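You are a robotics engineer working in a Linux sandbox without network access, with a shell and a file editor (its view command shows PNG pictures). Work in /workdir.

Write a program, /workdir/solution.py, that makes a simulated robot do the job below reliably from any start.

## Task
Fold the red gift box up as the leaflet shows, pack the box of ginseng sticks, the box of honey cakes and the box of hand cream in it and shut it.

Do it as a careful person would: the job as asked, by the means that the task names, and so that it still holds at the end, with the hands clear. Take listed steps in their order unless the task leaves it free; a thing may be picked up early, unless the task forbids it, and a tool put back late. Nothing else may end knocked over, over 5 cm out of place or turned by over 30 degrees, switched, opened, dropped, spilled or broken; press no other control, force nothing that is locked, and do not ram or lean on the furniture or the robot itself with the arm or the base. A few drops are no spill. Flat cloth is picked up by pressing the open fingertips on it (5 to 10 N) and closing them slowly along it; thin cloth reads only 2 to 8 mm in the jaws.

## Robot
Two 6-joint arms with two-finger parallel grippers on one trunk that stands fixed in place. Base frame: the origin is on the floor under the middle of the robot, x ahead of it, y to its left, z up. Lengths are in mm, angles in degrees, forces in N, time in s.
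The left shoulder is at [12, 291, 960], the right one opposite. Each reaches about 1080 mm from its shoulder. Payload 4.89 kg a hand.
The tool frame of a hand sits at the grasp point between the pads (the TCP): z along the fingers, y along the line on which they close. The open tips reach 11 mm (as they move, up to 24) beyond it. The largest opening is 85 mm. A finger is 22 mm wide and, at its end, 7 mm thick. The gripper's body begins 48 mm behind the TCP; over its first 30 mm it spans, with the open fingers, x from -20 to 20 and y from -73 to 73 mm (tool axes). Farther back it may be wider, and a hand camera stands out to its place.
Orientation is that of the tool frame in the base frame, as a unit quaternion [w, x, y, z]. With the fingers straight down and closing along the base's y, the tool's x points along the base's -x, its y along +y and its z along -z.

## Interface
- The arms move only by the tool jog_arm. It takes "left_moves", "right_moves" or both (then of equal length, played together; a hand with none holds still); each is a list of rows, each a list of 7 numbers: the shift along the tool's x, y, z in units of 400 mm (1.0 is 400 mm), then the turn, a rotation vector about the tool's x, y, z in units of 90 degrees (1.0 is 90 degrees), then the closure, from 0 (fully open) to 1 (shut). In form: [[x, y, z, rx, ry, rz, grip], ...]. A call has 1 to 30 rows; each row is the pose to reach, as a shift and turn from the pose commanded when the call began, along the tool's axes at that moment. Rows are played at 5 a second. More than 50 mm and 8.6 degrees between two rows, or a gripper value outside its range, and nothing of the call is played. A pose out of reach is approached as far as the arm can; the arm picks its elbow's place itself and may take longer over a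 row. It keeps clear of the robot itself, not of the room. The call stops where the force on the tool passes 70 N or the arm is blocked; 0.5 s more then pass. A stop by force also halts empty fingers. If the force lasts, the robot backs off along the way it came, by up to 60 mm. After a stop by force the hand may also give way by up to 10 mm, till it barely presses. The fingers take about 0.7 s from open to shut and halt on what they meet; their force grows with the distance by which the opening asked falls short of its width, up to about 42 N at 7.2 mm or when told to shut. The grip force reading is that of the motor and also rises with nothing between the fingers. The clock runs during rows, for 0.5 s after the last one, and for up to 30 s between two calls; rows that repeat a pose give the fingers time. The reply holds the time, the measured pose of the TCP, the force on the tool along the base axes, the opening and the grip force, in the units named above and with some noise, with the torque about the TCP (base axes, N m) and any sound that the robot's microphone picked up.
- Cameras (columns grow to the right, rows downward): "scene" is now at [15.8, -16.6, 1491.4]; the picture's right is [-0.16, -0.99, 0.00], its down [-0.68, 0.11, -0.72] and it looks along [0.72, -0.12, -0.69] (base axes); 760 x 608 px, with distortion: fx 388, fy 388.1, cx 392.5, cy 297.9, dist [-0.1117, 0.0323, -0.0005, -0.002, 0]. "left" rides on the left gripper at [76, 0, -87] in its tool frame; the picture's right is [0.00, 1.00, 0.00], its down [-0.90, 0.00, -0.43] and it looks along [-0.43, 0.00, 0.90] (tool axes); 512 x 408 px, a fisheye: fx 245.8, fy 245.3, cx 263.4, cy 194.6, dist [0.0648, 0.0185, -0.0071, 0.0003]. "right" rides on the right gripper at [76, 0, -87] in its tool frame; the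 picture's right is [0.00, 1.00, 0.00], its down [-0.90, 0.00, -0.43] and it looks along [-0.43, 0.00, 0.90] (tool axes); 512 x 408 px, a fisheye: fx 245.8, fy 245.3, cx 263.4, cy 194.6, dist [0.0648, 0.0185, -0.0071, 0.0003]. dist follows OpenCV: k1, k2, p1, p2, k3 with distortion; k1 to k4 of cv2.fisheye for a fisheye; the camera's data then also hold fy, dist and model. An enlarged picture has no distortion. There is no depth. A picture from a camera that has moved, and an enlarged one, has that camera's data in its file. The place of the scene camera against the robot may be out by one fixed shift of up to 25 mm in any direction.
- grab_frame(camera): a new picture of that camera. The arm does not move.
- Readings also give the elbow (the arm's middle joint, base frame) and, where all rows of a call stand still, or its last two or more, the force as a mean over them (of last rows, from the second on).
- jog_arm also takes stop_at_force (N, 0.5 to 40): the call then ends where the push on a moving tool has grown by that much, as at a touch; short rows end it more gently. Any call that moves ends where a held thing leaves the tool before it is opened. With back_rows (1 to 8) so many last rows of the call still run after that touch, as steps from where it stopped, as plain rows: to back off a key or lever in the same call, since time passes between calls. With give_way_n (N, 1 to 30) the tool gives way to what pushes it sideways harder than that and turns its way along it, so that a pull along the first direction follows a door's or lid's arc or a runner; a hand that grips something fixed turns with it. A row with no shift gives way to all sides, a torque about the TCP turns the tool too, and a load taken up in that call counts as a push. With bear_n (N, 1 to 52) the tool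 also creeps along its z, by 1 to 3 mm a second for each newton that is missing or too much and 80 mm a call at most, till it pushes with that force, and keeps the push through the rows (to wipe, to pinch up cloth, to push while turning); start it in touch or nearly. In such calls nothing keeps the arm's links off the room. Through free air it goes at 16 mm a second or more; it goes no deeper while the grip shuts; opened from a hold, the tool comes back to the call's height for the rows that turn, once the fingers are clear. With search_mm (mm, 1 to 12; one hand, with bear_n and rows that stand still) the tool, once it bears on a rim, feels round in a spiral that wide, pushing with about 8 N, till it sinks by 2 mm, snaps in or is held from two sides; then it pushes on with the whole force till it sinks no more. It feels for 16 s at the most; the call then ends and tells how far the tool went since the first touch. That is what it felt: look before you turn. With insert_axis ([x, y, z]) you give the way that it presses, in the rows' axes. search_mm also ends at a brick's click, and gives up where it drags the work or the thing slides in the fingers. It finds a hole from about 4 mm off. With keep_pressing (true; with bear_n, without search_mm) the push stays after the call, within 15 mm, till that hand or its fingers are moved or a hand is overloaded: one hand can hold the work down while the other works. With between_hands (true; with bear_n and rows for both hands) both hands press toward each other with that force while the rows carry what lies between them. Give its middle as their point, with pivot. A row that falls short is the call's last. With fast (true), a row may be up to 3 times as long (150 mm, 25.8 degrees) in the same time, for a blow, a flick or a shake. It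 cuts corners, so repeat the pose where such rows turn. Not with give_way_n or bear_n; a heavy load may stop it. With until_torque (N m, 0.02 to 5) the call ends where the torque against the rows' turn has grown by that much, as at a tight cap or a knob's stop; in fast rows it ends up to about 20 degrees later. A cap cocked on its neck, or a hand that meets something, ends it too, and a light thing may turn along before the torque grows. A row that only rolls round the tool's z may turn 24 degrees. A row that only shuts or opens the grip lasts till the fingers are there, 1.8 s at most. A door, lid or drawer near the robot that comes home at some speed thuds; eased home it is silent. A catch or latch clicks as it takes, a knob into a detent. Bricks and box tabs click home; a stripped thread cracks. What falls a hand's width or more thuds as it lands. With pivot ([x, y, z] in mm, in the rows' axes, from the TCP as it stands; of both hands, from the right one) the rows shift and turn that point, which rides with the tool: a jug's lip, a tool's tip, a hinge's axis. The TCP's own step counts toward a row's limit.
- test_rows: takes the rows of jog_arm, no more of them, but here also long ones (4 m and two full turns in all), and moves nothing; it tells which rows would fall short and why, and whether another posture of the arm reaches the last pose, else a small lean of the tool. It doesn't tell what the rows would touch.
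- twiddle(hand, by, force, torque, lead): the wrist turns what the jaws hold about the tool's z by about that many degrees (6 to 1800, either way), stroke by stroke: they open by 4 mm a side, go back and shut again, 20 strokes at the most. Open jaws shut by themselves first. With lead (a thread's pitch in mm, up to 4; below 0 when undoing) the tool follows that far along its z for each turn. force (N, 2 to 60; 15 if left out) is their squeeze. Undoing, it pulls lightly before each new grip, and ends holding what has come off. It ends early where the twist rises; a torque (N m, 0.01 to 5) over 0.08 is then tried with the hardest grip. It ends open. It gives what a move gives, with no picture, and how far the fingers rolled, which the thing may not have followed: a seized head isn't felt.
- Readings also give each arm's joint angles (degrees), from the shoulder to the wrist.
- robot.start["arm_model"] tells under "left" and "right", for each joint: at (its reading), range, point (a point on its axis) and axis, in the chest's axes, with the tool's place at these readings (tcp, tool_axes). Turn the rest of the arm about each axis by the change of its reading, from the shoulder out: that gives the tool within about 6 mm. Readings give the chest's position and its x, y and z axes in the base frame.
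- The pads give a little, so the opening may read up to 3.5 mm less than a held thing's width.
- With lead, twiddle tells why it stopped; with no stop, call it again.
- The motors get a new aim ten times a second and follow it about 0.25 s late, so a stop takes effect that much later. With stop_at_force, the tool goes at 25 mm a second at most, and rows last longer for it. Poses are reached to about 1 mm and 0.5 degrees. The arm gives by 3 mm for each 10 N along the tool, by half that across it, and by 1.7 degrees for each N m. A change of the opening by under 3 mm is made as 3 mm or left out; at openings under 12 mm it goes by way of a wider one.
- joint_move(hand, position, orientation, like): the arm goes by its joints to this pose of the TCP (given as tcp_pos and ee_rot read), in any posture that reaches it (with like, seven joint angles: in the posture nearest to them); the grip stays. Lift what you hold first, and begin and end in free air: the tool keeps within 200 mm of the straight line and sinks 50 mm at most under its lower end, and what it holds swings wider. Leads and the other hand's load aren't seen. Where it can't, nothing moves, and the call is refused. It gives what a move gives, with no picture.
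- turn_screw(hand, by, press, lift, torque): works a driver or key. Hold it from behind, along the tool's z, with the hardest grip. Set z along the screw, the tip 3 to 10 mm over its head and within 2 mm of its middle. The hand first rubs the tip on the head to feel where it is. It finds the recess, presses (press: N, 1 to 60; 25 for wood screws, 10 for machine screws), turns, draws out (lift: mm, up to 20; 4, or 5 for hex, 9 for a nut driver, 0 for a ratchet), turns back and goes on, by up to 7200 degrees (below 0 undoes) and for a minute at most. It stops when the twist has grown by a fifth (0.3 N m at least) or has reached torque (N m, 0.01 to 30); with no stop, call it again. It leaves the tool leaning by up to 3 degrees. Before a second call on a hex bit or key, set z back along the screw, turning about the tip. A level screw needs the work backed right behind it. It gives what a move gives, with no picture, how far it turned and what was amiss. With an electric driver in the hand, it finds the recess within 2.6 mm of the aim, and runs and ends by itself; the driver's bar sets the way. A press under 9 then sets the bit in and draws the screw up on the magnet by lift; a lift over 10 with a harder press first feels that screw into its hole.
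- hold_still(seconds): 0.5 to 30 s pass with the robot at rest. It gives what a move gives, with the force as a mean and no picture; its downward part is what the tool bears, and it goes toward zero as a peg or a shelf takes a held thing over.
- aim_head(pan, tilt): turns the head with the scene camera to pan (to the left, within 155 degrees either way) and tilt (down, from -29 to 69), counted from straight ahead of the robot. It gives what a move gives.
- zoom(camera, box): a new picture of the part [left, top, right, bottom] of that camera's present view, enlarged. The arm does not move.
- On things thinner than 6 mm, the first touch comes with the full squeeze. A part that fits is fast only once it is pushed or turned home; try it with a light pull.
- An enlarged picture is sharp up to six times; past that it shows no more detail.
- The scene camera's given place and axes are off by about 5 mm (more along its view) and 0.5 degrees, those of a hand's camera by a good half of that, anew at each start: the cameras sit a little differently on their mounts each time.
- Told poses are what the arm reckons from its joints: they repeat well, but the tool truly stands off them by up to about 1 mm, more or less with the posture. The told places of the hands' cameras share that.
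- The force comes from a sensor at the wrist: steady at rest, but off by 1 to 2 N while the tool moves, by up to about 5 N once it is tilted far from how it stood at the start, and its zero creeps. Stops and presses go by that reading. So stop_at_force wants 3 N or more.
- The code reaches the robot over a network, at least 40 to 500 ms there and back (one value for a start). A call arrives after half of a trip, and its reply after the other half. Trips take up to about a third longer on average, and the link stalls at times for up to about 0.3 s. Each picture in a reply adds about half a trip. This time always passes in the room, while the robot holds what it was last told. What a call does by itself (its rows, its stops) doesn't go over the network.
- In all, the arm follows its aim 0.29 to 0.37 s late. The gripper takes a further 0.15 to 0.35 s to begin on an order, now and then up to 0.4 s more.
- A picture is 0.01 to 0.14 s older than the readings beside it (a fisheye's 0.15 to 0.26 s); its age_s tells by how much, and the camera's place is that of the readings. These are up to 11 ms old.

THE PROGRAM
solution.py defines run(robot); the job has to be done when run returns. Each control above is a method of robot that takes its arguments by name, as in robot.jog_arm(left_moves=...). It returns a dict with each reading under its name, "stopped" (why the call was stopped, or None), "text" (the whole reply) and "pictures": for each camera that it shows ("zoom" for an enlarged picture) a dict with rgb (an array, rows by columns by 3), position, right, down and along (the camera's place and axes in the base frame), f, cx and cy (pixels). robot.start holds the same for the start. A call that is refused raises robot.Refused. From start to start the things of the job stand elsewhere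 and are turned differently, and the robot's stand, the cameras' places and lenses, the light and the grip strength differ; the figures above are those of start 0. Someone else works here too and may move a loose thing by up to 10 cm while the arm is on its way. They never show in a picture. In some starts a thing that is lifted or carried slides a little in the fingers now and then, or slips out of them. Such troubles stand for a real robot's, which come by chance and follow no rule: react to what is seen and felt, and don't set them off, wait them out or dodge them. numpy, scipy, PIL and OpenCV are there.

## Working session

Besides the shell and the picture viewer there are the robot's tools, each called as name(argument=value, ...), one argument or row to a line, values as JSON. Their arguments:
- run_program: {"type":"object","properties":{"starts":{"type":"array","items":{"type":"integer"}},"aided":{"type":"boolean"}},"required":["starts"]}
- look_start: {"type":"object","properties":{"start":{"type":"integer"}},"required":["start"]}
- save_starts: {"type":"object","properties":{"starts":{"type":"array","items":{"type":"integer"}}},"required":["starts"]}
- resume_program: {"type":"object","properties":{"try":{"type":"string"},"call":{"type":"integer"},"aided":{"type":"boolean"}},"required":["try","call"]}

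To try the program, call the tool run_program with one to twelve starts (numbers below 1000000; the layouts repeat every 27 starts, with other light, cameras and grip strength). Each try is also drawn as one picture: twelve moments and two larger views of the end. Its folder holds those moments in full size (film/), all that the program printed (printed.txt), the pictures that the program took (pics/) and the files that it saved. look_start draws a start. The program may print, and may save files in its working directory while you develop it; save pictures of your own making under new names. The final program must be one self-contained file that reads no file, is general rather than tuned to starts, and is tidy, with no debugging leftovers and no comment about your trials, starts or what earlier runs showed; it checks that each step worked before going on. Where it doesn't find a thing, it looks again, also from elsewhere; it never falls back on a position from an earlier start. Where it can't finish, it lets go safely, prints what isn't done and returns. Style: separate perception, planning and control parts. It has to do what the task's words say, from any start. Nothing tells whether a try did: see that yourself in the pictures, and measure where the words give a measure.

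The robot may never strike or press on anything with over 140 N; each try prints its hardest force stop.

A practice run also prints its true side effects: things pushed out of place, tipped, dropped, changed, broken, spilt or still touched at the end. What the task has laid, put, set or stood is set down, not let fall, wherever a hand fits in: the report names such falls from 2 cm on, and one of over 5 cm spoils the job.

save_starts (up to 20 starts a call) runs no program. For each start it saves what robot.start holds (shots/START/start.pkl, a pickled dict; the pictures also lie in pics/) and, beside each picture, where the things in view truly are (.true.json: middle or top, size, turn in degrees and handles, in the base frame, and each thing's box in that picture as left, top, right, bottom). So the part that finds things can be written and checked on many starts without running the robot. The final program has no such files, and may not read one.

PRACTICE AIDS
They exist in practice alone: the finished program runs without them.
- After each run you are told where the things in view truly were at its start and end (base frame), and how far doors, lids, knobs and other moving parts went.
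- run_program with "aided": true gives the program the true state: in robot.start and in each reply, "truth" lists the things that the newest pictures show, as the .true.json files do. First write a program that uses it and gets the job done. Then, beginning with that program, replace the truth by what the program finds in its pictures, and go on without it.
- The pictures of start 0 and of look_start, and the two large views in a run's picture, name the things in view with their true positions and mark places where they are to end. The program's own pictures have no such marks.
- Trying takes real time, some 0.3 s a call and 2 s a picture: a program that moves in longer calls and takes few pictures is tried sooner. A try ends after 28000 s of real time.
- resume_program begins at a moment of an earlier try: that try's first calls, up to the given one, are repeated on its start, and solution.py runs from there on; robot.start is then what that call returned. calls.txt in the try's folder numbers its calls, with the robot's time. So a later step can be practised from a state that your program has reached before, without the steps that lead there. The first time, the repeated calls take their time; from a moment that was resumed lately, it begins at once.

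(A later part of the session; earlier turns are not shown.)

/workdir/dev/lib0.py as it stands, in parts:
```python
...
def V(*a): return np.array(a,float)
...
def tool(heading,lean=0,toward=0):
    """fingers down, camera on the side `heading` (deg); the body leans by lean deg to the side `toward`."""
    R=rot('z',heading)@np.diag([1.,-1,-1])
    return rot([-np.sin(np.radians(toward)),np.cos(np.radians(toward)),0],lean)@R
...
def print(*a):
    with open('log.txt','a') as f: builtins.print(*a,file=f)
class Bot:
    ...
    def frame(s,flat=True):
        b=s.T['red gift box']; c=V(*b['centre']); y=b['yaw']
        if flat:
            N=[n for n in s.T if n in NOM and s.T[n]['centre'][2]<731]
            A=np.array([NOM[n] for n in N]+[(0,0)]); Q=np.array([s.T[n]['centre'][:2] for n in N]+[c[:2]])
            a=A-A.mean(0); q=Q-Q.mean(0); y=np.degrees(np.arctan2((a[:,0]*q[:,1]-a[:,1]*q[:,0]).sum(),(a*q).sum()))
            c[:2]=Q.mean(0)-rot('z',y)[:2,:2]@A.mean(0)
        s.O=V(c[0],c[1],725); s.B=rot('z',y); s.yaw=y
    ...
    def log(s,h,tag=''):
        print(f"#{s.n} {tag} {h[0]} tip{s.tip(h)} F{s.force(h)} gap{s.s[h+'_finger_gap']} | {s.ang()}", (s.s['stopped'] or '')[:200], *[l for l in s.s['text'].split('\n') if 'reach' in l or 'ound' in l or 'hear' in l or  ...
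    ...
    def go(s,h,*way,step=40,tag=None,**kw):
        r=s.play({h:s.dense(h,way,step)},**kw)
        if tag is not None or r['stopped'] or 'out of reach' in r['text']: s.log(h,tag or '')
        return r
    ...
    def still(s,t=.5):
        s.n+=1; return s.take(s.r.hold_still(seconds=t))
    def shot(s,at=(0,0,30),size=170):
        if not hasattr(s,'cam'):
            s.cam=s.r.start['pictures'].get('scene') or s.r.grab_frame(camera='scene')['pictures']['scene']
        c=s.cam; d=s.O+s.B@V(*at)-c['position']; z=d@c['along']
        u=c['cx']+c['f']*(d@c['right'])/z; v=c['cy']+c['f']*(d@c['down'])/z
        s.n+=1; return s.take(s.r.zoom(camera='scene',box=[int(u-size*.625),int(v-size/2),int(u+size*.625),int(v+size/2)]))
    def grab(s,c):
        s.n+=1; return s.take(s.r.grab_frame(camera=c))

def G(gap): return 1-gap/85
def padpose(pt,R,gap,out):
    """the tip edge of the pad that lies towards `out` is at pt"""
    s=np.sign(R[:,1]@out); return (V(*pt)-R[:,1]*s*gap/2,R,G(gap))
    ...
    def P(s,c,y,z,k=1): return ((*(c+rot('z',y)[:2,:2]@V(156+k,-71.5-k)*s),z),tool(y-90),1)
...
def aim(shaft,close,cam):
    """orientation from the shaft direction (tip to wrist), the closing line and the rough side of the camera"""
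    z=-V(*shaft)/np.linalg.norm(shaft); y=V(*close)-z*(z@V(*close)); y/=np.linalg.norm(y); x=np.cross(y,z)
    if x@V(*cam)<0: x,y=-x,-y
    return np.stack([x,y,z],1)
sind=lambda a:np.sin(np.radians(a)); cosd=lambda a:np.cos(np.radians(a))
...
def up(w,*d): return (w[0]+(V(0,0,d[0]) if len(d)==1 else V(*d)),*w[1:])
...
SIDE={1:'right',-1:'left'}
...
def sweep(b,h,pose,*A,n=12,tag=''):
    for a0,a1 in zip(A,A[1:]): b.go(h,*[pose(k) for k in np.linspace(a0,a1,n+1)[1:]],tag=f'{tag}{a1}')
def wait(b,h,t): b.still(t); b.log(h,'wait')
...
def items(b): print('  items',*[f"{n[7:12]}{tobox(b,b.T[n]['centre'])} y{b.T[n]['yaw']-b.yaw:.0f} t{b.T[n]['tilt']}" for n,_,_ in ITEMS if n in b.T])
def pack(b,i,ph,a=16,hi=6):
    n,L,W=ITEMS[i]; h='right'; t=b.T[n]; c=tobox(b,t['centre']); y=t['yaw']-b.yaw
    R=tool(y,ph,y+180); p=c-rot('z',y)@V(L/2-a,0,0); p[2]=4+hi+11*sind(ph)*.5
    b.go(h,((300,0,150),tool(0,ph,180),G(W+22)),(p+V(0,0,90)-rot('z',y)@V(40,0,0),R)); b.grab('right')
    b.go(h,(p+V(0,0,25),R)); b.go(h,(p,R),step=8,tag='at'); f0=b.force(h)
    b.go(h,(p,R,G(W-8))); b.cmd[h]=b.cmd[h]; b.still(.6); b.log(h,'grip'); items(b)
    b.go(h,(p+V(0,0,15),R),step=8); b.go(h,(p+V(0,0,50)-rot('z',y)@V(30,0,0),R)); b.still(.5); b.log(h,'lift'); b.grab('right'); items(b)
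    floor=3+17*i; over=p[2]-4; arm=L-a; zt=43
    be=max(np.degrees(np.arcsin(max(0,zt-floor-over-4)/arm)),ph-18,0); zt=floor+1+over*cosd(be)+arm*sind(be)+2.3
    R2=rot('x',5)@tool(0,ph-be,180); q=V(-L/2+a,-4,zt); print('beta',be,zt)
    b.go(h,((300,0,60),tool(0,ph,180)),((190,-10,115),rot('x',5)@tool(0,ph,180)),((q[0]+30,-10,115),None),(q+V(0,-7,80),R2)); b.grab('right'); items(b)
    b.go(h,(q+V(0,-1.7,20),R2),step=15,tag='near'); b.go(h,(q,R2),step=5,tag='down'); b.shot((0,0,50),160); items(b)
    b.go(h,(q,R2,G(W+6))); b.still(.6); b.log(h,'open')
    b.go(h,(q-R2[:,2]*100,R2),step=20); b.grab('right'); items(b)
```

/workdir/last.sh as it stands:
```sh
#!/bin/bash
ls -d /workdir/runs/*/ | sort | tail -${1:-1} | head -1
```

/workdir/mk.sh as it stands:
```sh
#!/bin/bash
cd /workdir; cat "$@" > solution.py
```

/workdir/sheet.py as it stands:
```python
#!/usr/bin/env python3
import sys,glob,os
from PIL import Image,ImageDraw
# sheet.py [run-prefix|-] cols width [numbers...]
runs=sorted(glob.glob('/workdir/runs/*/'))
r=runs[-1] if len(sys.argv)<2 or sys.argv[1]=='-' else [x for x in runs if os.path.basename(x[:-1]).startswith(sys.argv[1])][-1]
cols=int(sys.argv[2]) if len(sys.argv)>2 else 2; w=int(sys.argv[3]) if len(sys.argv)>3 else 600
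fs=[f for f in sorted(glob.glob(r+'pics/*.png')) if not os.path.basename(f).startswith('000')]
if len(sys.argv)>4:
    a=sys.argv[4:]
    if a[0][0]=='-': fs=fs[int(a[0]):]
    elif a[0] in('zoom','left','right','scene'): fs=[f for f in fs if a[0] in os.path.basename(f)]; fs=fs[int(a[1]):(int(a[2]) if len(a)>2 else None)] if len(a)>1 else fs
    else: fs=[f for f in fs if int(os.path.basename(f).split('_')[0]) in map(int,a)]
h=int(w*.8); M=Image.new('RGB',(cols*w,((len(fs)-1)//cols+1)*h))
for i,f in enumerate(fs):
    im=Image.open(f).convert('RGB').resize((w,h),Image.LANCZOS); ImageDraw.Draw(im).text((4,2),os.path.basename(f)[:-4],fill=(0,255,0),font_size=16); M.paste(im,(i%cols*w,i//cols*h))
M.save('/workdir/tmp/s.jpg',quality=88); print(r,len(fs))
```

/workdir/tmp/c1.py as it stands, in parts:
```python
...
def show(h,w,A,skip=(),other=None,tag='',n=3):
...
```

```bash
cd /workdir && cut -c1-230 runs/033_start0/log.txt | sed 's/lbe=.*box\[/box[/'; ./sheet.py - 3 420
```

```text
  items ginse[478.  334.5  12. ] y48 t0 hand [341.2 458.4  12. ] y48 t0
#8 at r tip[447.9 299.7  11.8] F[-0.4 -1.2  0. ] gap76.0 | B=89 F=89 lfe=90 li=86 lw=1 lo=90 lt=93 rw=3 box[0. 0. 1.] y0 t0 
#10 grip r tip[447.4 299.6  12.1] F[-0.2 -1.3 -0.6] gap54.0 | B=89 F=89 lfe=90 li=86 lw=1 lo=90 lt=93 rw=3 box[0. 0. 1.] y0 t0 
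  items ginse[479.  334.5  12. ] y48 t0 honey[409.1 397.   12. ] y48 t0 hand [341.2 458.4  12. ] y48 t0
#13 lift r tip[427.7 277.7  61.9] F[-0.1 -1.4 -1.3] gap54.0 | B=89 F=89 lfe=90 li=86 lw=1 lo=90 lt=93 rw=3 box[0. 0. 1.] y0 t0 
  items ginse[458.2 312.2  62. ] y48 t0 honey[409.1 397.   12. ] y48 t0 hand [341.2 458.4  12. ] y48 t0
beta 15.048509698471456 42.03595283602604
  items ginse[ -1.3 -10.  111. ] y2 t16 hand [341.2 458.4  12. ] y48 t0
#17 near r tip[-45.4  -5.5  63.3] F[-0.6 -1.2 -1. ] gap54.0 | B=89 F=89 lfe=90 li=86 lw=1 lo=90 lt=93 rfe=90 ri=88 ro=90 rt=91 box[0. 0. 1.] y0 t0 
#18 down r tip[-46.1  -4.3  43. ] F[-0.3 -1.1 -1. ] gap54.0 | B=89 F=89 lfe=90 li=86 lw=1 lo=90 lt=93 rfe=90 ri=88 ro=90 rt=91 box[0. 0. 1.] y0 t0 
  items ginse[-1.1 -3.  31. ] y2 t16 hand [341.2 458.4  12. ] y48 t0
#21 open r tip[-46.4  -3.7  43.5] F[-0.5 -1.1 -0.2] gap60.0 | B=89 F=89 lfe=90 li=86 lw=1 lo=90 lt=93 rfe=90 ri=88 ro=90 rt=91 box[0. 0. 1.] y0 t0 
  items ginse[-5.1 -1.8 11. ] y2 t0 hand [341.2 458.4  12. ] y48 t0
  items ginse[-5.1 -1.8 11. ] y2 t0 hand [341.2 458.4  12. ] y48 t0
/workdir/runs/033_start0/ 10
```

View /workdir/tmp/s.jpg

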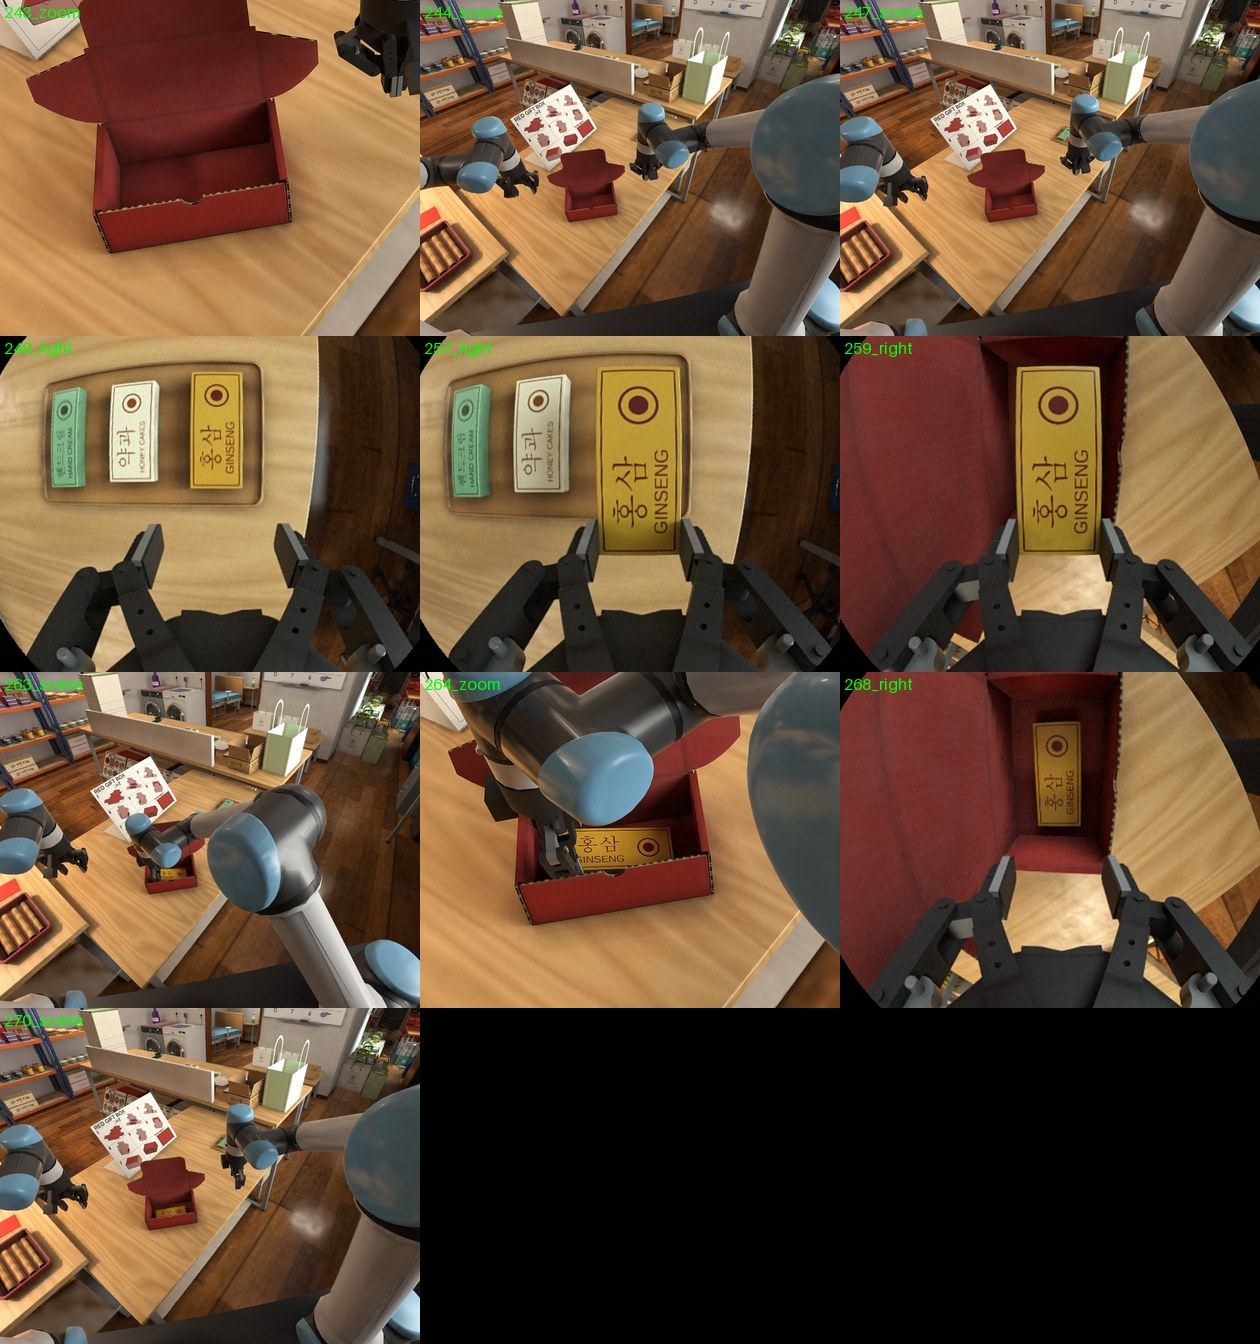

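```bash
cd /workdir && cat > dev/e8.py <<'EOF'
def run(robot):
    b=Bot(robot); b.grab('scene'); b.frame(False)
    for i,ph in ((1,14),(2,36)):
        b.go('right',((380,260,130),tool(48,20,228))); b.grab('right'); items(b); pack(b,i,ph)
    b.go('right',((220,-20,150),tool(-90))); b.shot((0,0,50),160); items(b); b.log('right')
EOF
./mk.sh dev/lib0.py dev/e8.py; tail -3 runs/033_start0/calls.txt
```

```text
220 489.1 s grab_frame
221 491.8 s jog_arm
222 492.1 s grab_frame
```

resume_program(
  try="033_start0",
  call=222,
  aided=true,
)

```text
start 0: the program ran to its end; ended at 567 s after 45 calls; force stops 0; side effects: none; picture: runs/034_start0/film.png
truly, at the start (base frame, mm): red gift box middle [716.0, -73.0, 726.0], turned -13.0 degrees; box of ginseng sticks middle [931.0, -406.0, 737.0], turned -40.0 degrees; red gift box inside top [717.0, -69.0, 728.0], turned -13.0 degrees; box of honey cakes middle [991.0, -335.0, 737.0], turned -40.0 degrees; box of hand cream middle [1050.0, -265.0, 737.0], turned -40.0 degrees; red gift box front wall middle [695.0, -167.0, 726.0], turned to 0.0 degrees (shut 90.0, open 0.0); red gift box left back ear middle [620.0, 47.0, 726.0], turned to 0.0 degrees (shut 90.0, open 0.0); red gift box left lid wing middle [647.0, 139.0, 726.0], turned to 0.0 degrees (shut 90.0, open 0.0); red gift box left front ear middle [577.0, -138.0, 726.0], turned to -0.0 degrees (shut 90.0, open 0.0); red gift box left wall top middle [544.0, -33.0, 726.0], turned to 0.0 degrees (shut 90.0, open 0.0); red gift box left inner wall middle [505.0, -24.0, 726.0], turned to 0.0 degrees (shut 90.0, open 0.0); red gift box left outer wall middle [584.0, -43.0, 726.0], turned to -0.0 degrees (shut 90.0, open 0.0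); red gift box right front ear middle [813.0, -193.0, 726.0], turned to -0.0 degrees (shut 90.0, open 0.0); red gift box back wall middle [738.0, 21.0, 726.0], turned to -0.0 degrees (shut 90.0, open 0.0); red gift box lid middle [760.0, 113.0, 726.0], turned to -0.0 degrees (shut 90.0, open 0.0); red gift box tuck flap middle [780.0, 202.0, 726.0], turned to -0.0 degrees (shut 90.0, open 0.0)
truly, at the end (base frame, mm): red gift box middle [804.0, -88.0, 726.0], turned -77.0 degrees; box of ginseng sticks middle [804.0, -85.0, 736.0], turned -74.0 degrees; box of honey cakes middle [804.0, -88.0, 753.0], turned -75.0 degrees; box of hand cream middle [579.0, 77.0, 733.0], turned -79.0 degrees; red gift box front wall middle [746.0, -101.0, 764.0], turned to 89.5 degrees (shut 90.0, open 0.0); red gift box right front ear middle [794.0, -188.0, 763.0], turned to 89.5 degrees (shut 90.0, open 0.0); red gift box left front ear middle [750.0, -3.0, 763.0], turned to 89.5 degrees (shut 90.0, open 0.0); red gift box right wall top middle [826.0, -180.0, 802.0], turned to 89.5 degrees (shut 90.0, open 0.0); red gift box left wall top middle [782.0, 5.0, 801.0], turned to 93.0 degrees (shut 90.0, open 0.0); red gift box right inner wall middle [825.0, -177.0, 765.0], turned to 90.0 degrees (shut 90.0, open 0.0); red gift box right outer wall middle [827.0, -184.0, 764.0], turned to 89.6 degrees (shut 90.0, open 0.0); red gift box left inner wall middle [783.0, 1.0, 764.0], turned to 86.5 degrees (shut 90.0, open 0.0); red gift box left outer wall middle [782.0, 8.0, 764.0], turned to 89.6 degrees (shut 90.0, open 0.0); red gift box lid middle [863.0, -74.0, 859.0], turned to -0.3 degrees (shut 90.0, open 0.0); red gift box tuck flap middle [864.0, -73.0, 950.0], turned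 to -0.1 degrees (shut 90.0, open 0.0); red gift box right back ear middle [858.0, -173.0, 763.0], turned to 89.5 degrees (shut 90.0, open 0.0)
truly, parts that move: red gift box front wall turns from 90 (shut) to 0 (open) degrees: 0 at the start, 0 to 89.5 on the way, 89.5 at the end; red gift box left back ear turns from 90 (shut) to 0 (open) degrees: 0 at the start, 0 to 89.5 on the way, 89.5 at the end; red gift box left lid wing turns from 90 (shut) to 0 (open) degrees: 0 at the start, 0 to 0.8 on the way, 0.7 at the end; red gift box left front ear turns from 90 (shut) to 0 (open) degrees: -0 at the start, -0 to 89.5 on the way, 89.5 at the end; red gift box left wall top turns from 90 (shut) to 0 (open) degrees: 0 at the start, 0 to 93.4 on the way, 93 at the end; red gift box left inner wall turns from 90 (shut) to 0 (open) degrees: 0 at the start, 0 to 86.5 on the way, 86.5 at the end; red gift box left outer wall turns from 90 (shut) to 0 (open) degrees: -0 at the start, -0 to 89.6 on the way, 89.6 at the end; red gift box right front ear turns from 90 (shut) to 0 (open) degrees: -0 at the start, -0 to 90 on the way, 89.5 at the end
```

```bash
cd /workdir && cut -c1-230 $(./last.sh)/log.txt | sed 's/lbe=.*box\[/box[/'; ./sheet.py - 3 400 -6; tail -1 $(./last.sh)/calls.txt
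```

```text
  items ginse[-5.1 -1.8 11. ] y2 t0 honey[409.1 397.   12. ] y48 t0 hand [341.2 458.4  12. ] y48 t0
#7 at r tip[382.7 368.   11.7] F[-0.2 -1.3  0.1] gap75.2 | B=89 F=89 li=86 lw=1 lo=90 lt=93 rw=3 rt=91 box[0. 0. 1.] y0 t0 
#9 grip r tip[382.6 368.2  11. ] F[ 0.4 -1.1 -0.3] gap52.0 | B=89 F=89 li=86 lw=1 lo=90 lt=93 rw=3 rt=91 box[0. 0. 1.] y0 t0 
  items ginse[-5.1 -1.8 11. ] y2 t0 honey[409.1 397.   14. ] y47 t0 hand [341.2 458.4  12. ] y48 t0
#12 lift r tip[362.1 346.   61.3] F[-0.3 -1.  -1.2] gap52.0 | B=89 F=89 li=86 lw=1 lo=90 lt=93 rbe=90 rw=3 box[0. 0. 1.] y0 t0 
  items ginse[-5.1 -1.8 11. ] y2 t0 honey[388.3 374.7  64. ] y47 t0 hand [341.2 458.4  12. ] y48 t0
beta 7.131260183990758 42.24329330277204
  items ginse[-5.1 -1.8 11. ] y2 t0 honey[ -0.3 -10.  120. ] y0 t8 hand [341.2 458.4  12. ] y48 t0
#16 near r tip[-39.5  -5.3  61.8] F[-0.1 -1.2 -0.5] gap52.0 | B=89 F=89 li=86 lw=1 lo=90 lt=93 rfe=90 ri=88 ro=90 rt=91 box[0. 0. 1.] y0 t0 
#17 down r tip[-39.8  -3.1  42. ] F[-0.1 -1.3 -1. ] gap52.0 | B=89 F=89 li=86 lw=1 lo=90 lt=93 rfe=90 ri=88 ro=90 rt=91 box[0. 0. 1.] y0 t0 
  items ginse[-5.1 -1.8 11. ] y2 t0 honey[-1.1 -3.  40. ] y0 t8 hand [341.2 458.4  12. ] y48 t0
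#20 open r tip[-40.5  -3.2  42.3] F[-0.  -1.   0.1] gap58.0 | B=89 F=89 lfe=90 li=86 lw=1 lo=90 lt=93 rfe=90 ri=88 rt=91 box[0. 0. 1.] y0 t0 
  items ginse[-5.1 -1.8 11. ] y2 t0 honey[-3.1 -2.9 28. ] y0 t0 hand [341.2 458.4  12. ] y48 t0
  items ginse[180.4 208.8  11. ] y5 t0 honey[182.4 207.8  28. ] y3 t0 hand [341.2 458.4  12. ] y48 t0
#28 at r tip[311.7 426.7  20.7] F[0.6 0.7 9.8] gap64.0 | B=89 F=89 li=86 L=-2 rbe=90 rfe=90 ri=89 rw=1 ro=90 rt=91 box[197.9 310.3   1. ] y49 t0 
#30 grip r tip[311.6 426.7  15.9] F[ 1.2 -0.9  4. ] gap41.2 | B=89 F=90 li=86 L=-1 rbe=90 rfe=90 ri=89 rw=1 ro=90 rt=90 box[194.8 307.4   1. ] y49 t0 
  items ginse[191.7 304.5  11. ] y51 t0 honey[193.8 305.4  28. ] y49 t0 hand [341.2 459.4  13. ] y48 t0
#33 lift r tip[291.1 404.   63.4] F[-0.3 -1.3 -0.4] gap41.2 | B=89 F=90 L=-1 rbe=90 rfe=90 ri=89 rw=1 ro=90 rt=90 box[193.8 306.4   1. ] y49 t0 
  items ginse[191.7 303.5  11. ] y51 t0 honey[193.7 304.4  28. ] y49 t0 hand [320.4 437.1  61. ] y48 t0
beta 18 81.21869998182765
  items ginse[152.7 218.8  11. ] y14 t0 honey[155.7 218.7  28. ] y13 t0 hand [ -3.3  -8.9 145. ] y1 t18
#37 near r tip[-44.8  -4.5 101. ] F[-0.5 -1.8 -1. ] gap41.2 | B=90 F=90 lfe=90 li=86 lw=1 lo=90 lt=93 rfe=90 rt=90 box[155.7 218.7   1. ] y11 t0 
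#38 down r tip[-44.6  -3.7  80.8] F[-0.2 -1.5 -0.8] gap41.2 | B=90 F=90 lfe=90 li=86 lw=1 lo=90 lt=93 rfe=90 rt=90 box[155.7 218.7   1. ] y11 t0 
  items ginse[152.7 218.8  11. ] y14 t0 honey[155.7 218.7  28. ] y13 t0 hand [-3.1 -2.9 64. ] y1 t18
#41 open r tip[-45.1  -2.6  81.4] F[-0.2 -2.   0.1] gap48.0 | B=90 F=90 lfe=90 li=86 lw=1 lo=90 lt=93 rfe=90 rt=90 box[155.7 218.7   1. ] y11 t0 
  items ginse[152.7 218.8  11. ] y14 t0 honey[155.7 218.7  28. ] y13 t0 hand [-17.   -0.4   8. ] y9 t0
  items ginse[152.7 218.8  11. ] y14 t0 honey[155.7 218.7  28. ] y13 t0 hand [-17.   -0.4   8. ] y9 t0
#45  r tip[218.7 -19.3 149.8] F[-0.1 -1.2 -0.1] gap48.0 | F=90 lfe=90 li=86 lo=90 lt=93 rfe=90 ri=90 ro=90 rt=90 box[155.7 218.7   1. ] y11 t0 
/workdir/runs/034_start0/ 6
267 566.9 s zoom
```

View /workdir/tmp/s.jpg

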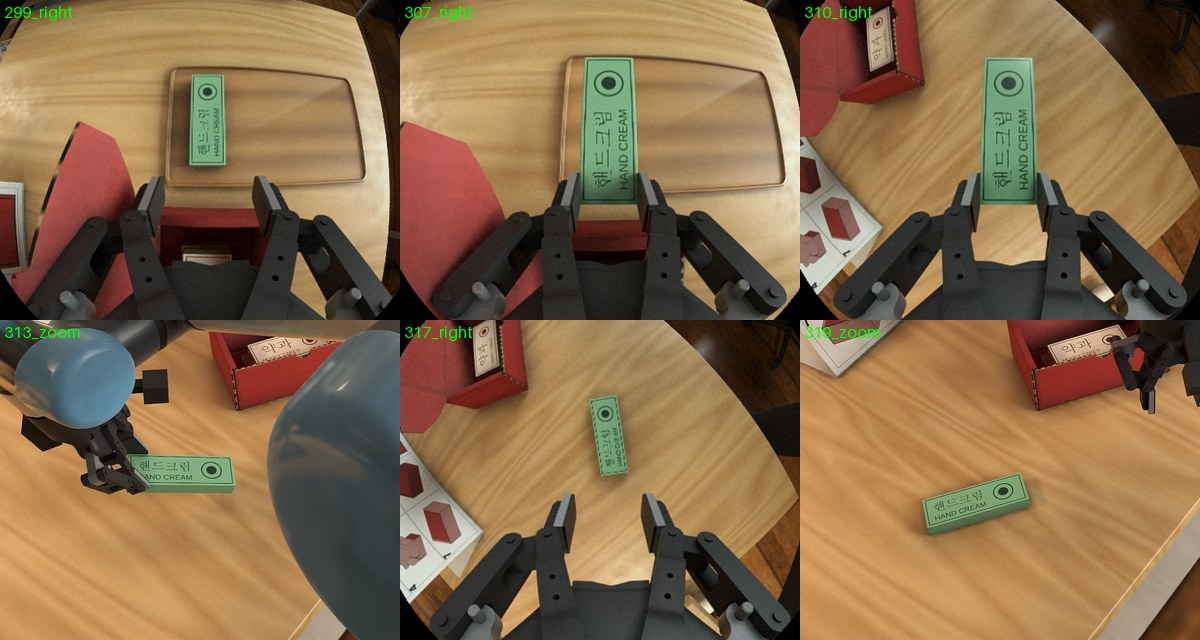

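```bash
cd /workdir && sed -n 240,246p runs/034_start0/calls.txt; cat > dev/e8.py <<'EOF'
def run(robot):
    b=Bot(robot); b.grab('scene'); b.frame(False)
    for i,ph in ((2,32),):
        b.go('right',((300,-20,150),None),((380,260,130),tool(48,20,228))); b.grab('right'); items(b); pack(b,i,ph,hi=2)
    b.go('right',((220,-20,150),tool(-90))); b.shot((0,0,50),160); items(b); b.log('right')
EOF
sed -i 's/ph-18,0); zt/ph-22,0); zt/' dev/lib0.py; ./mk.sh dev/lib0.py dev/e8.py
```

```text
240 522.0 s zoom
241 523.9 s jog_arm
242 525.3 s hold_still
243 527.4 s jog_arm
244 527.7 s grab_frame
245 531.5 s jog_arm
246 531.8 s grab_frame
```

resume_program(
  try="034_start0",
  call=244,
  aided=true,
)

```text
start 0: the program ran to its end; ended at 568 s after 25 calls; force stops 0; side effects: none; picture: runs/035_start0/film.png
truly, at the start (base frame, mm): red gift box middle [716.0, -73.0, 726.0], turned -13.0 degrees; box of ginseng sticks middle [931.0, -406.0, 737.0], turned -40.0 degrees; red gift box inside top [717.0, -69.0, 728.0], turned -13.0 degrees; box of honey cakes middle [991.0, -335.0, 737.0], turned -40.0 degrees; box of hand cream middle [1050.0, -265.0, 737.0], turned -40.0 degrees; red gift box front wall middle [695.0, -167.0, 726.0], turned to 0.0 degrees (shut 90.0, open 0.0); red gift box left back ear middle [620.0, 47.0, 726.0], turned to 0.0 degrees (shut 90.0, open 0.0); red gift box left lid wing middle [647.0, 139.0, 726.0], turned to 0.0 degrees (shut 90.0, open 0.0); red gift box left front ear middle [577.0, -138.0, 726.0], turned to -0.0 degrees (shut 90.0, open 0.0); red gift box left wall top middle [544.0, -33.0, 726.0], turned to 0.0 degrees (shut 90.0, open 0.0); red gift box left inner wall middle [505.0, -24.0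, 726.0], turned to 0.0 degrees (shut 90.0, open 0.0); red gift box left outer wall middle [584.0, -43.0, 726.0], turned to -0.0 degrees (shut 90.0, open 0.0); red gift box right front ear middle [813.0, -193.0, 726.0], turned to -0.0 degrees (shut 90.0, open 0.0); red gift box back wall middle [738.0, 21.0, 726.0], turned to -0.0 degrees (shut 90.0, open 0.0); red gift box lid middle [760.0, 113.0, 726.0], turned to -0.0 degrees (shut 90.0, open 0.0); red gift box tuck flap middle [780.0, 202.0, 726.0], turned to -0.0 degrees (shut 90.0, open 0.0)
truly, at the end (base frame, mm): red gift box middle [580.0, 60.0, 726.0], turned -88.0 degrees; box of ginseng sticks middle [578.0, 65.0, 736.0], turned -86.0 degrees; red gift box inside top [584.0, 60.0, 728.0], turned -88.0 degrees; box of honey cakes middle [577.0, 63.0, 753.0], turned -88.0 degrees; box of hand cream middle [576.0, 61.0, 770.0], turned -88.0 degrees; red gift box right lid wing middle [642.0, -54.0, 859.0], turned to 2.8 degrees (shut 90.0, open 0.0); red gift box right wall top middle [583.0, -36.0, 801.0], turned to 91.1 degrees (shut 90.0, open 0.0); red gift box right outer wall middle [583.0, -39.0, 764.0], turned to 89.6 degrees (shut 90.0, open 0.0); red gift box right front ear middle [550.0, -36.0, 763.0], turned to 89.5 degrees (shut 90.0, open 0.0); red gift box right inner wall middle [583.0, -32.0, 764.0], turned to 88.4 degrees (shut 90.0, open 0.0); red gift box right back ear middle [616.0, -34.0, 763.0], turned to 89.5 degrees (shut 90.0, open 0.0); red gift box lid middle [640.0, 61.0, 859.0], turned to 0.1 degrees (shut 90.0, open 0.0); red gift box left lid wing middle [636.0, 176.0, 859.0], turned to 0.8 degrees (shut 90.0, open 0.0); red gift box tuck flap middle [641.0, 61.0, 950.0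], turned to -0.0 degrees (shut 90.0, open 0.0); red gift box left wall top middle [577.0, 155.0, 801.0], turned to 93.4 degrees (shut 90.0, open 0.0); red gift box front wall middle [521.0, 58.0, 764.0], turned to 89.3 degrees (shut 90.0, open 0.0)
truly, parts that move: red gift box front wall turns from 90 (shut) to 0 (open) degrees: 0 at the start, 0 to 89.3 on the way, 89.3 at the end; red gift box left back ear turns from 90 (shut) to 0 (open) degrees: 0 at the start, 0 to 0 on the way, 0 at the end; red gift box left lid wing turns from 90 (shut) to 0 (open) degrees: 0 at the start, 0 to 0.8 on the way, 0.8 at the end; red gift box left front ear turns from 90 (shut) to 0 (open) degrees: -0 at the start, -0 to 89.5 on the way, 89.5 at the end; red gift box left wall top turns from 90 (shut) to 0 (open) degrees: 0 at the start, 0 to 93.4 on the way, 93.4 at the end; red gift box left inner wall turns from 90 (shut) to 0 (open) degrees: 0 at the start, 0 to 86.1 on the way, 86.1 at the end; red gift box left outer wall turns from 90 (shut) to 0 (open) degrees: -0 at the start, -0 to 89.6 on the way, 89.6 at the end; red gift box right front ear turns from 90 (shut) to 0 (open) degrees: -0 at the start, -0 to 89.5 on the way, 89.5 at the end
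```

```bash
cd /workdir && cut -c1-230 $(./last.sh)/log.txt | sed 's/lbe=.*box\[/box[/'; ./sheet.py - 3 400 -3; tail -1 $(./last.sh)/calls.txt
```

```text
  items ginse[-5.1 -1.8 11. ] y2 t0 honey[-3.1 -2.9 28. ] y0 t0 hand [341.2 458.4  12. ] y48 t0
#7 at r tip[310.5 425.5   9.7] F[-0.8 -0.9  1.5] gap64.0 | B=89 F=89 li=86 lw=1 lo=90 lt=93 rw=3 rt=91 box[0. 0. 1.] y0 t0 
#9 grip r tip[310.8 425.4   9.5] F[-0.5 -0.8  0.1] gap41.2 | B=89 F=89 li=86 lw=1 lo=90 lt=93 rw=3 rt=91 box[0. 0. 1.] y0 t0 
  items ginse[-5.1 -1.8 11. ] y2 t0 honey[-3.1 -2.9 28. ] y0 t0 hand [341.2 458.4  12. ] y48 t0
#12 lift r tip[291.2 402.9  59.5] F[-0.9 -1.3 -0.8] gap41.2 | B=89 F=89 li=86 lw=1 lo=90 lt=93 rbe=90 rw=3 box[0. 0. 1.] y0 t0 
  items ginse[-5.1 -1.8 11. ] y2 t0 honey[-3.1 -2.9 28. ] y0 t0 hand [321.4 436.   62. ] y48 t0
beta 10 63.19930328276578
  items ginse[-5.1 -1.8 11. ] y2 t0 honey[-3.1 -2.9 28. ] y0 t0 hand [  0.6 -12.  138. ] y0 t11
#16 near r tip[-44.6  -6.3  82.6] F[ 0.1 -1.3 -0.6] gap41.2 | B=89 F=89 li=86 lw=1 lo=90 lt=93 rfe=90 ri=88 rt=91 box[0. 0. 1.] y0 t0 
#17 down r tip[-44.4  -4.5  62.6] F[ 0.  -1.9 -0.9] gap41.2 | B=89 F=89 li=86 lw=1 lo=90 lt=93 rfe=90 ri=88 ro=90 rt=91 box[0. 0. 1.] y0 t0 
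  items ginse[-5.1 -1.8 11. ] y2 t0 honey[-3.1 -2.9 28. ] y0 t0 hand [ 0.8 -5.  58. ] y1 t11
#20 open r tip[-43.9  -5.   62.3] F[ 0.1 -1.5 -0.3] gap48.0 | B=89 F=89 lfe=90 li=86 lw=1 lo=90 lt=93 rfe=90 ri=88 rt=91 box[0. 0. 1.] y0 t0 
  items ginse[-5.1 -1.8 11. ] y2 t0 honey[-3.1 -2.9 28. ] y0 t0 hand [-1.1 -4.  45. ] y0 t0
  items ginse[-5.1 -1.8 11. ] y2 t0 honey[-3.1 -2.9 28. ] y0 t0 hand [-1.1 -4.  45. ] y0 t0
#24  r tip[219.5 -20.2 148.9] F[-0.4 -1.6 -0.8] gap48.0 | F=89 lw=1 lt=93 rbe=90 rfe=90 ri=88 rw=3 ro=90 rt=91 box[0. 0. 1.] y0 t0 
/workdir/runs/035_start0/ 3
269 568.2 s zoom
```

View /workdir/tmp/s.jpg

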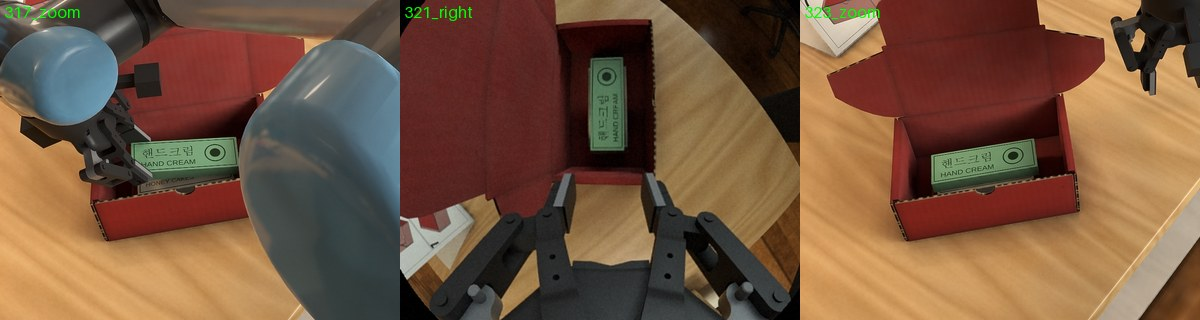

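```bash
cd /workdir
cat >> dev/lib0.py <<'EOF'
def pinchpose(s,gap,z=60): return ((s*95,-27,z),tool(-90,20,-90),G(gap))
def pinch(b,s):
    h=SIDE[s]; w=pinchpose(s,34); b.go(h,up(w,s*60,-50,90),up(w,0,-20,55),up(w,0,-8,22)); b.go(h,w,step=10); b.go(h,pinchpose(s,0)); b.still(.8); b.go(h,pinchpose(s,0,57),step=2,tag='pinch')
def unpinch(b,s):
    h=SIDE[s]; w=pinchpose(s,34); b.go(h,w); b.still(.6); b.go(h,up(w,0,-20,55),up(w,s*140,-50,90),step=25)
def wpose(s,e,rho=48,r=62):
    C=V(s*(87+rho*cosd(e)+1.5*sind(e)),59-rho*sind(e)+1.5*cosd(e),76.5+r); az=np.interp(e,[0,70],[20,0])
    R=aim((s*sind(60)*cosd(az),sind(60)*sind(az),cosd(60)),(-s*sind(az),cosd(az),0),(0,0,-1))
    C[1]+=np.interp(e,[80,100],[7,0]); gap=np.interp(e,[80,95],[56,61.5-C[1]])
    return padpose(C+R[:,0]*11,R,gap,V(0,-1,0))
def wing(b,s,top=163):
    h=SIDE[s]; P=lambda e:wpose(s,e); w=P(-22)
    b.go(h,((s*260,-20,170),tool(90-90*s,45,90-90*s),G(56)),up(w,s*70,0,30),w)
    sweep(b,h,P,-22,30,90,130,top,n=10,tag='w'); wait(b,h,6); b.shot((0,30,120),200)
    sweep(b,h,P,top,84,n=14,tag='w'); b.go(h,up(P(84),s*60,0,20),((s*260,-20,170),tool(-90)),tag='off')
def lpt(L,r,n=0,x=0): return V(x,59,76.5)+r*V(0,-sind(L),cosd(L))+n*V(0,-cosd(L),-sind(L))
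def tpt(L,T,d,n=0,x=0): return lpt(L,114.4,0,x)+d*V(0,-sind(L+T),cosd(L+T))+n*V(0,-cosd(L+T),-sind(L+T))
def forkpose(T,gap=7,L=0): return (tpt(L,T,34,0,-25),tool(180,L+T,-90),G(gap))
def fork(b,top=105):
    h='left'; w=forkpose(0,36); b.go(h,((-230,-20,300),tool(180),G(36)),up(w,60),w); b.go(h,forkpose(0)); b.still(.6); b.log(h,'fork')
    sweep(b,h,forkpose,0,30,top,n=12,tag='T'); b.shot((0,30,150),200); sweep(b,h,forkpose,top,52,n=10,tag='T')
    w=forkpose(52,36); b.go(h,w); b.still(.6); b.go(h,(w[0]-w[1][:,2]*55,w[1]),tag='off')
def straddle(L,T,d=48,r=66,slack=0):
    A=tpt(L,T,d,-1.5); Bk=lpt(L,r,-1.5-slack); e=Bk-A; return ((A+Bk)/2,tool(180,np.degrees(np.arctan2(e[2],e[1])),-90),G(np.linalg.norm(e)))
EOF
cat > tmp/p5.py <<'EOF'
import sys; sys.path.insert(0,'tmp')
from c1 import *
A=dict(F=90,B=89,L=0,lbe=90,lfe=90,rbe=90,rfe=90,lo=90,ro=90,lt=90,rt=90,li=90,ri=90)
for s in (1,-1):
    h=SIDE[s]; o=SIDE[-s]; k=h[0]+'w'
    show(o,((-s*260,-20,170),tool(-90),0),A); show(h,((s*260,-20,170),tool(-90),0),A)
    show(o,pinchpose(-s,34),A,tag='pinch',n=4); H=pinchpose(-s,9)
    show(h,((s*260,-20,170),tool(90-90*s,45,90-90*s),G(56)),A)
    for e in (-22,0,30,60,80,90,100,130,150,163): show(h,wpose(s,e),{**A,k:max(e,0)},[],H,f'w{e}',4)
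    A[k]=97
show('left',((-260,-20,170),tool(-90),0),A)
for T in (0,30,60,90,105): show('left',forkpose(T),{**A,'T':max(T-8,0)},[],H,f'T{T}',4)
for L,T in ((0,90),(0,110),(20,110),(40,110),(55,110),(64,108)):
    w=straddle(L,T); print(w[0],85*(1-w[2])); show('left',w,{**A,'T':T,'L':L},[],None,f'S{L},{T}',4)
EOF
python3 tmp/p5.py
```

```text
 pad-lw:91 fol-lw:92 link-lw:94 [ -4  11 115 126  90  -4]  low289 armcard173 
 pad-rw:91 fol-rw:92 link-rw:94 [  9  15 109 124  90   9]  low289 armcard173 
pinch pad-F:12 pad-li:12 pad-lo:12 link-F:13 [ 17  25 126 170  96  16]  low181 armcard106 
 pad-rw:111 fol-rw:117 link-rw:140 [ -11   15  119  123   46 -106]  low248 armcard232 
w-22 fol-rw:14 pad-rw:16 link-rw:26 pad-L:49 [   0   46   78   94   35 -125]  low172 armcard118 pair 206 arms 208
w0 fol-rw:0 pad-rw:0 link-rw:16 pad-L:48 [   0   44   82   96   35 -126]  low172 armcard111 pair 199 arms 201
w30 pad-rw:0 fol-rw:2 link-rw:20 pad-L:46 [  -1   39   96  115   32 -113]  low172 armcard114 pair 182 arms 183
w60 pad-rw:0 fol-rw:5 link-rw:26 pad-L:29 [  0  36 106 138  30 -95]  low172 armcard119 pair 157 arms 160
w80 pad-rw:0 fol-rw:7 pad-L:16 fol-L:28 [  2  36 109 148  30 -87]  low172 armcard119 pair 140 arms 143
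w90 pad-rw:0 pad-L:2 fol-rw:8 fol-L:15 [  2  36 110 150  30 -85]  low173 armcard116 pair 131 arms 134
w100 pad-L:0 pad-rw:0 fol-L:9 fol-rw:10 [  3  36 110 152  30 -83]  low173 armcard108 pair 122 arms 125
w130 pad-L:0 pad-rw:0 link-L:5 link-rw:5 [  5  38 108 155  30 -79]  low173 armcard87 pair 107 arms 110
w150 pad-L:0 pad-rw:0 link-L:1 fol-L:1 [  6  39 106 156  31 -78]  low174 armcard76 pair 106 arms 109
w163 link-L:0 pad-L:0 pad-rw:0 fol-L:1 [  7  40 105 156  31 -77]  low174 armcard72 pair 110 arms 113
 link-rw:117 fol-rw:118 link-L:123 [  9  15 109 124  90   9]  low289 armcard173 
 pad-lw:91 fol-lw:92 link-lw:94 [ -4  11 115 126  90  -4]  low289 armcard173 
pinch pad-F:12 pad-ri:12 pad-ro:12 link-F:13 [ 30  31 113 162 100  28]  low181 armcard62 
 pad-lw:111 fol-lw:117 link-lw:140 [ -25   14  116  108   50 -123]  low248 armcard232 
w-22 fol-lw:14 pad-lw:16 link-lw:26 pad-L:49 [  -9   45   78   83   41 -138]  low172 armcard118 pair 206 arms 208
w0 fol-lw:0 pad-lw:0 link-lw:16 pad-L:48 [ -10   43   82   84   41 -139]  low172 armcard111 pair 199 arms 201
w30 pad-lw:0 fol-lw:2 link-lw:20 pad-L:46 [ -11   36   95   98   37 -130]  low172 armcard114 pair 182 arms 183
w60 pad-lw:0 fol-lw:5 link-lw:26 pad-L:29 [ -11   32  107  116   33 -117]  low172 armcard119 pair 157 arms 160
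w80 pad-lw:0 fol-lw:7 pad-L:16 fol-L:28 [ -10   31  111  124   32 -110]  low172 armcard119 pair 140 arms 143
w90 pad-lw:0 pad-L:2 fol-lw:8 fol-L:15 [ -10   31  112  126   31 -109]  low173 armcard116 pair 131 arms 134
w100 pad-L:0 pad-lw:0 fol-L:9 fol-lw:10 [  -9   31  113  128   31 -108]  low173 armcard108 pair 122 arms 125
w130 pad-L:0 pad-lw:0 link-L:5 link-lw:5 [  -7   32  112  132   31 -103]  low173 armcard87 pair 107 arms 110
w150 pad-L:0 pad-lw:0 link-L:1 fol-L:1 [  -6   33  111  134   30 -101]  low174 armcard76 pair 106 arms 109
w163 link-L:0 pad-L:0 pad-lw:0 fol-L:1 [  -5   33  110  134   30 -100]  low174 armcard72 pair 110 arms 113
 link-lw:117 fol-lw:118 link-L:123 [ -4  11 115 126  90  -4]  low289 armcard173 
T0 pad-T:0 fol-T:7 link-T:7 pad-L:33 [ 18  26  82 109  90 -72]  low357 armcard98 pair 108 arms 110
T30 pad-T:0 fol-T:2 link-T:7 pad-L:34 [ 24  18 109 155 102 -69]  low329 armcard101 pair 64 arms 61
T60 pad-T:0 fol-T:3 link-T:8 pad-L:35 [ 29  29 123 209 115 -74]  low199 armcard102 pair 38 arms 35
T90 pad-T:0 fol-T:5 link-T:9 pad-L:36 [ 32  55 115 260 122 -90]  low29 armcard73 pair 35 arms 40
T105 pad-T:0 fol-T:6 link-T:9 link-F:23 [ 31  67 104 273 120 -99] IKERR33 low-44 armcard36 pair 21 arms 23
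[  0.   35.8 167.4] 70.28698314766397
S0,90 pad-L:0 pad-T:0 fol-L:10 fol-T:11 [ 16  57  41  53  78 -78]  low243 armcard88 
[  0.   36.9 159.2] 57.7511541237737
S0,110 pad-L:0 pad-T:0 fol-L:10 fol-T:12 [ 17  49  53  68  80 -76]  low256 armcard86 
[  0.   10.  146.7] 57.75115412377369
S20,110 pad-L:0 pad-T:1 fol-L:10 fol-T:13 [ 20  34  81 100  85 -71]  low268 armcard86 
[  0.  -11.1 125.7] 57.75115412377369
S40,110 pad-L:0 pad-T:1 fol-L:10 fol-T:13 [ 23  26 102 132  92 -67]  low253 armcard87 
[  0.  -21.4 105.9] 57.751154123773716
S55,110 pad-L:0 pad-T:1 fol-L:10 fol-T:13 [ 27  25 114 157  99 -65]  low224 armcard87 
[  0.  -25.8  93.1] 59.09043542167793
S64,108 pad-F:0 pad-L:0 pad-T:1 fol-F:5 [ 29  28 119 172 103 -64]  low201 armcard87 
```

```bash
cd /workdir && cat >> dev/lib0.py <<'EOF'
def fork(b,top=84):
    h='left'; w=forkpose(0,36); b.go(h,((-230,-20,300),tool(180),G(36)),up(w,60),w); b.go(h,forkpose(0)); b.still(.6); b.log(h,'fork')
    sweep(b,h,forkpose,0,30,top,n=12,tag='T'); wait(b,h,4); b.shot((0,30,150),200); sweep(b,h,forkpose,top,42,n=10,tag='T')
    w=forkpose(42,36); b.go(h,w); b.still(.6); b.go(h,(w[0]-w[1][:,2]*55,w[1]),tag='off')
def flappush(T,d=46): return padpose(tpt(0,T,d,-1.5)+V(0,np.interp(T,[75,90],[7,0]),0),tool(180,np.interp(T,[70,110],[0,-14]),-90),np.interp(T,[80,110],[80,62]),V(0,-1,0))
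def straddle(L,T,d=46,r=72,slack=0):
    A=tpt(L,T,d,-1.5); Bk=lpt(L,r,-1.5-slack); e=Bk-A; return ((A+Bk)/2,tool(180,np.degrees(np.arctan2(e[2],e[1])),-90),G(np.linalg.norm(e)))
def lidpush(L,lean=0,gap=85): return padpose(lpt(L,72,-1.5),tool(180,lean,-90),gap,V(0,1,0))
def shut(b):
    h='left'; b.go(h,up(flappush(35),30),flappush(35)); sweep(b,h,flappush,35,75,110,n=8,tag='T')
    S=lambda L:straddle(L,np.interp(L,[0,20],[110,113])); sweep(b,h,S,0,25,45,n=8,tag='L'); b.shot((0,0,90),170); sweep(b,h,S,45,53,61,n=4,tag='L'); b.shot((0,0,90),170)
    e=S(61)[1][:,1]; l0=np.degrees(np.arcsin(abs(e[2]))); g0=85*(1-S(61)[2])
    b.go(h,*[lidpush(61+k*4,l0*(1-k),g0+(85-g0)*k) for k in np.linspace(0,1,9)[1:]],tag='free')
    sweep(b,h,lidpush,65,78,91,n=6,tag='L'); wait(b,h,6); b.go(h,up(lidpush(91),20),step=4); b.go(h,((-230,-20,200),None)); b.shot((0,0,50),140); wait(b,h,10)
EOF
cat > dev/e9.py <<'EOF'
def run(robot):
    b=Bot(robot); b.grab('scene'); b.frame(False)
    b.go('left',((-260,-20,170),tool(-90))); pinch(b,-1); b.grab('scene'); b.frame(False); wing(b,1); unpinch(b,-1)
    pinch(b,1); b.grab('scene'); b.frame(False); wing(b,-1); fork(b); unpinch(b,1); b.grab('scene'); b.frame(False); print('calls',b.n); shut(b)
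EOF
./mk.sh dev/lib0.py dev/e9.py
```

```text
(no output)
```

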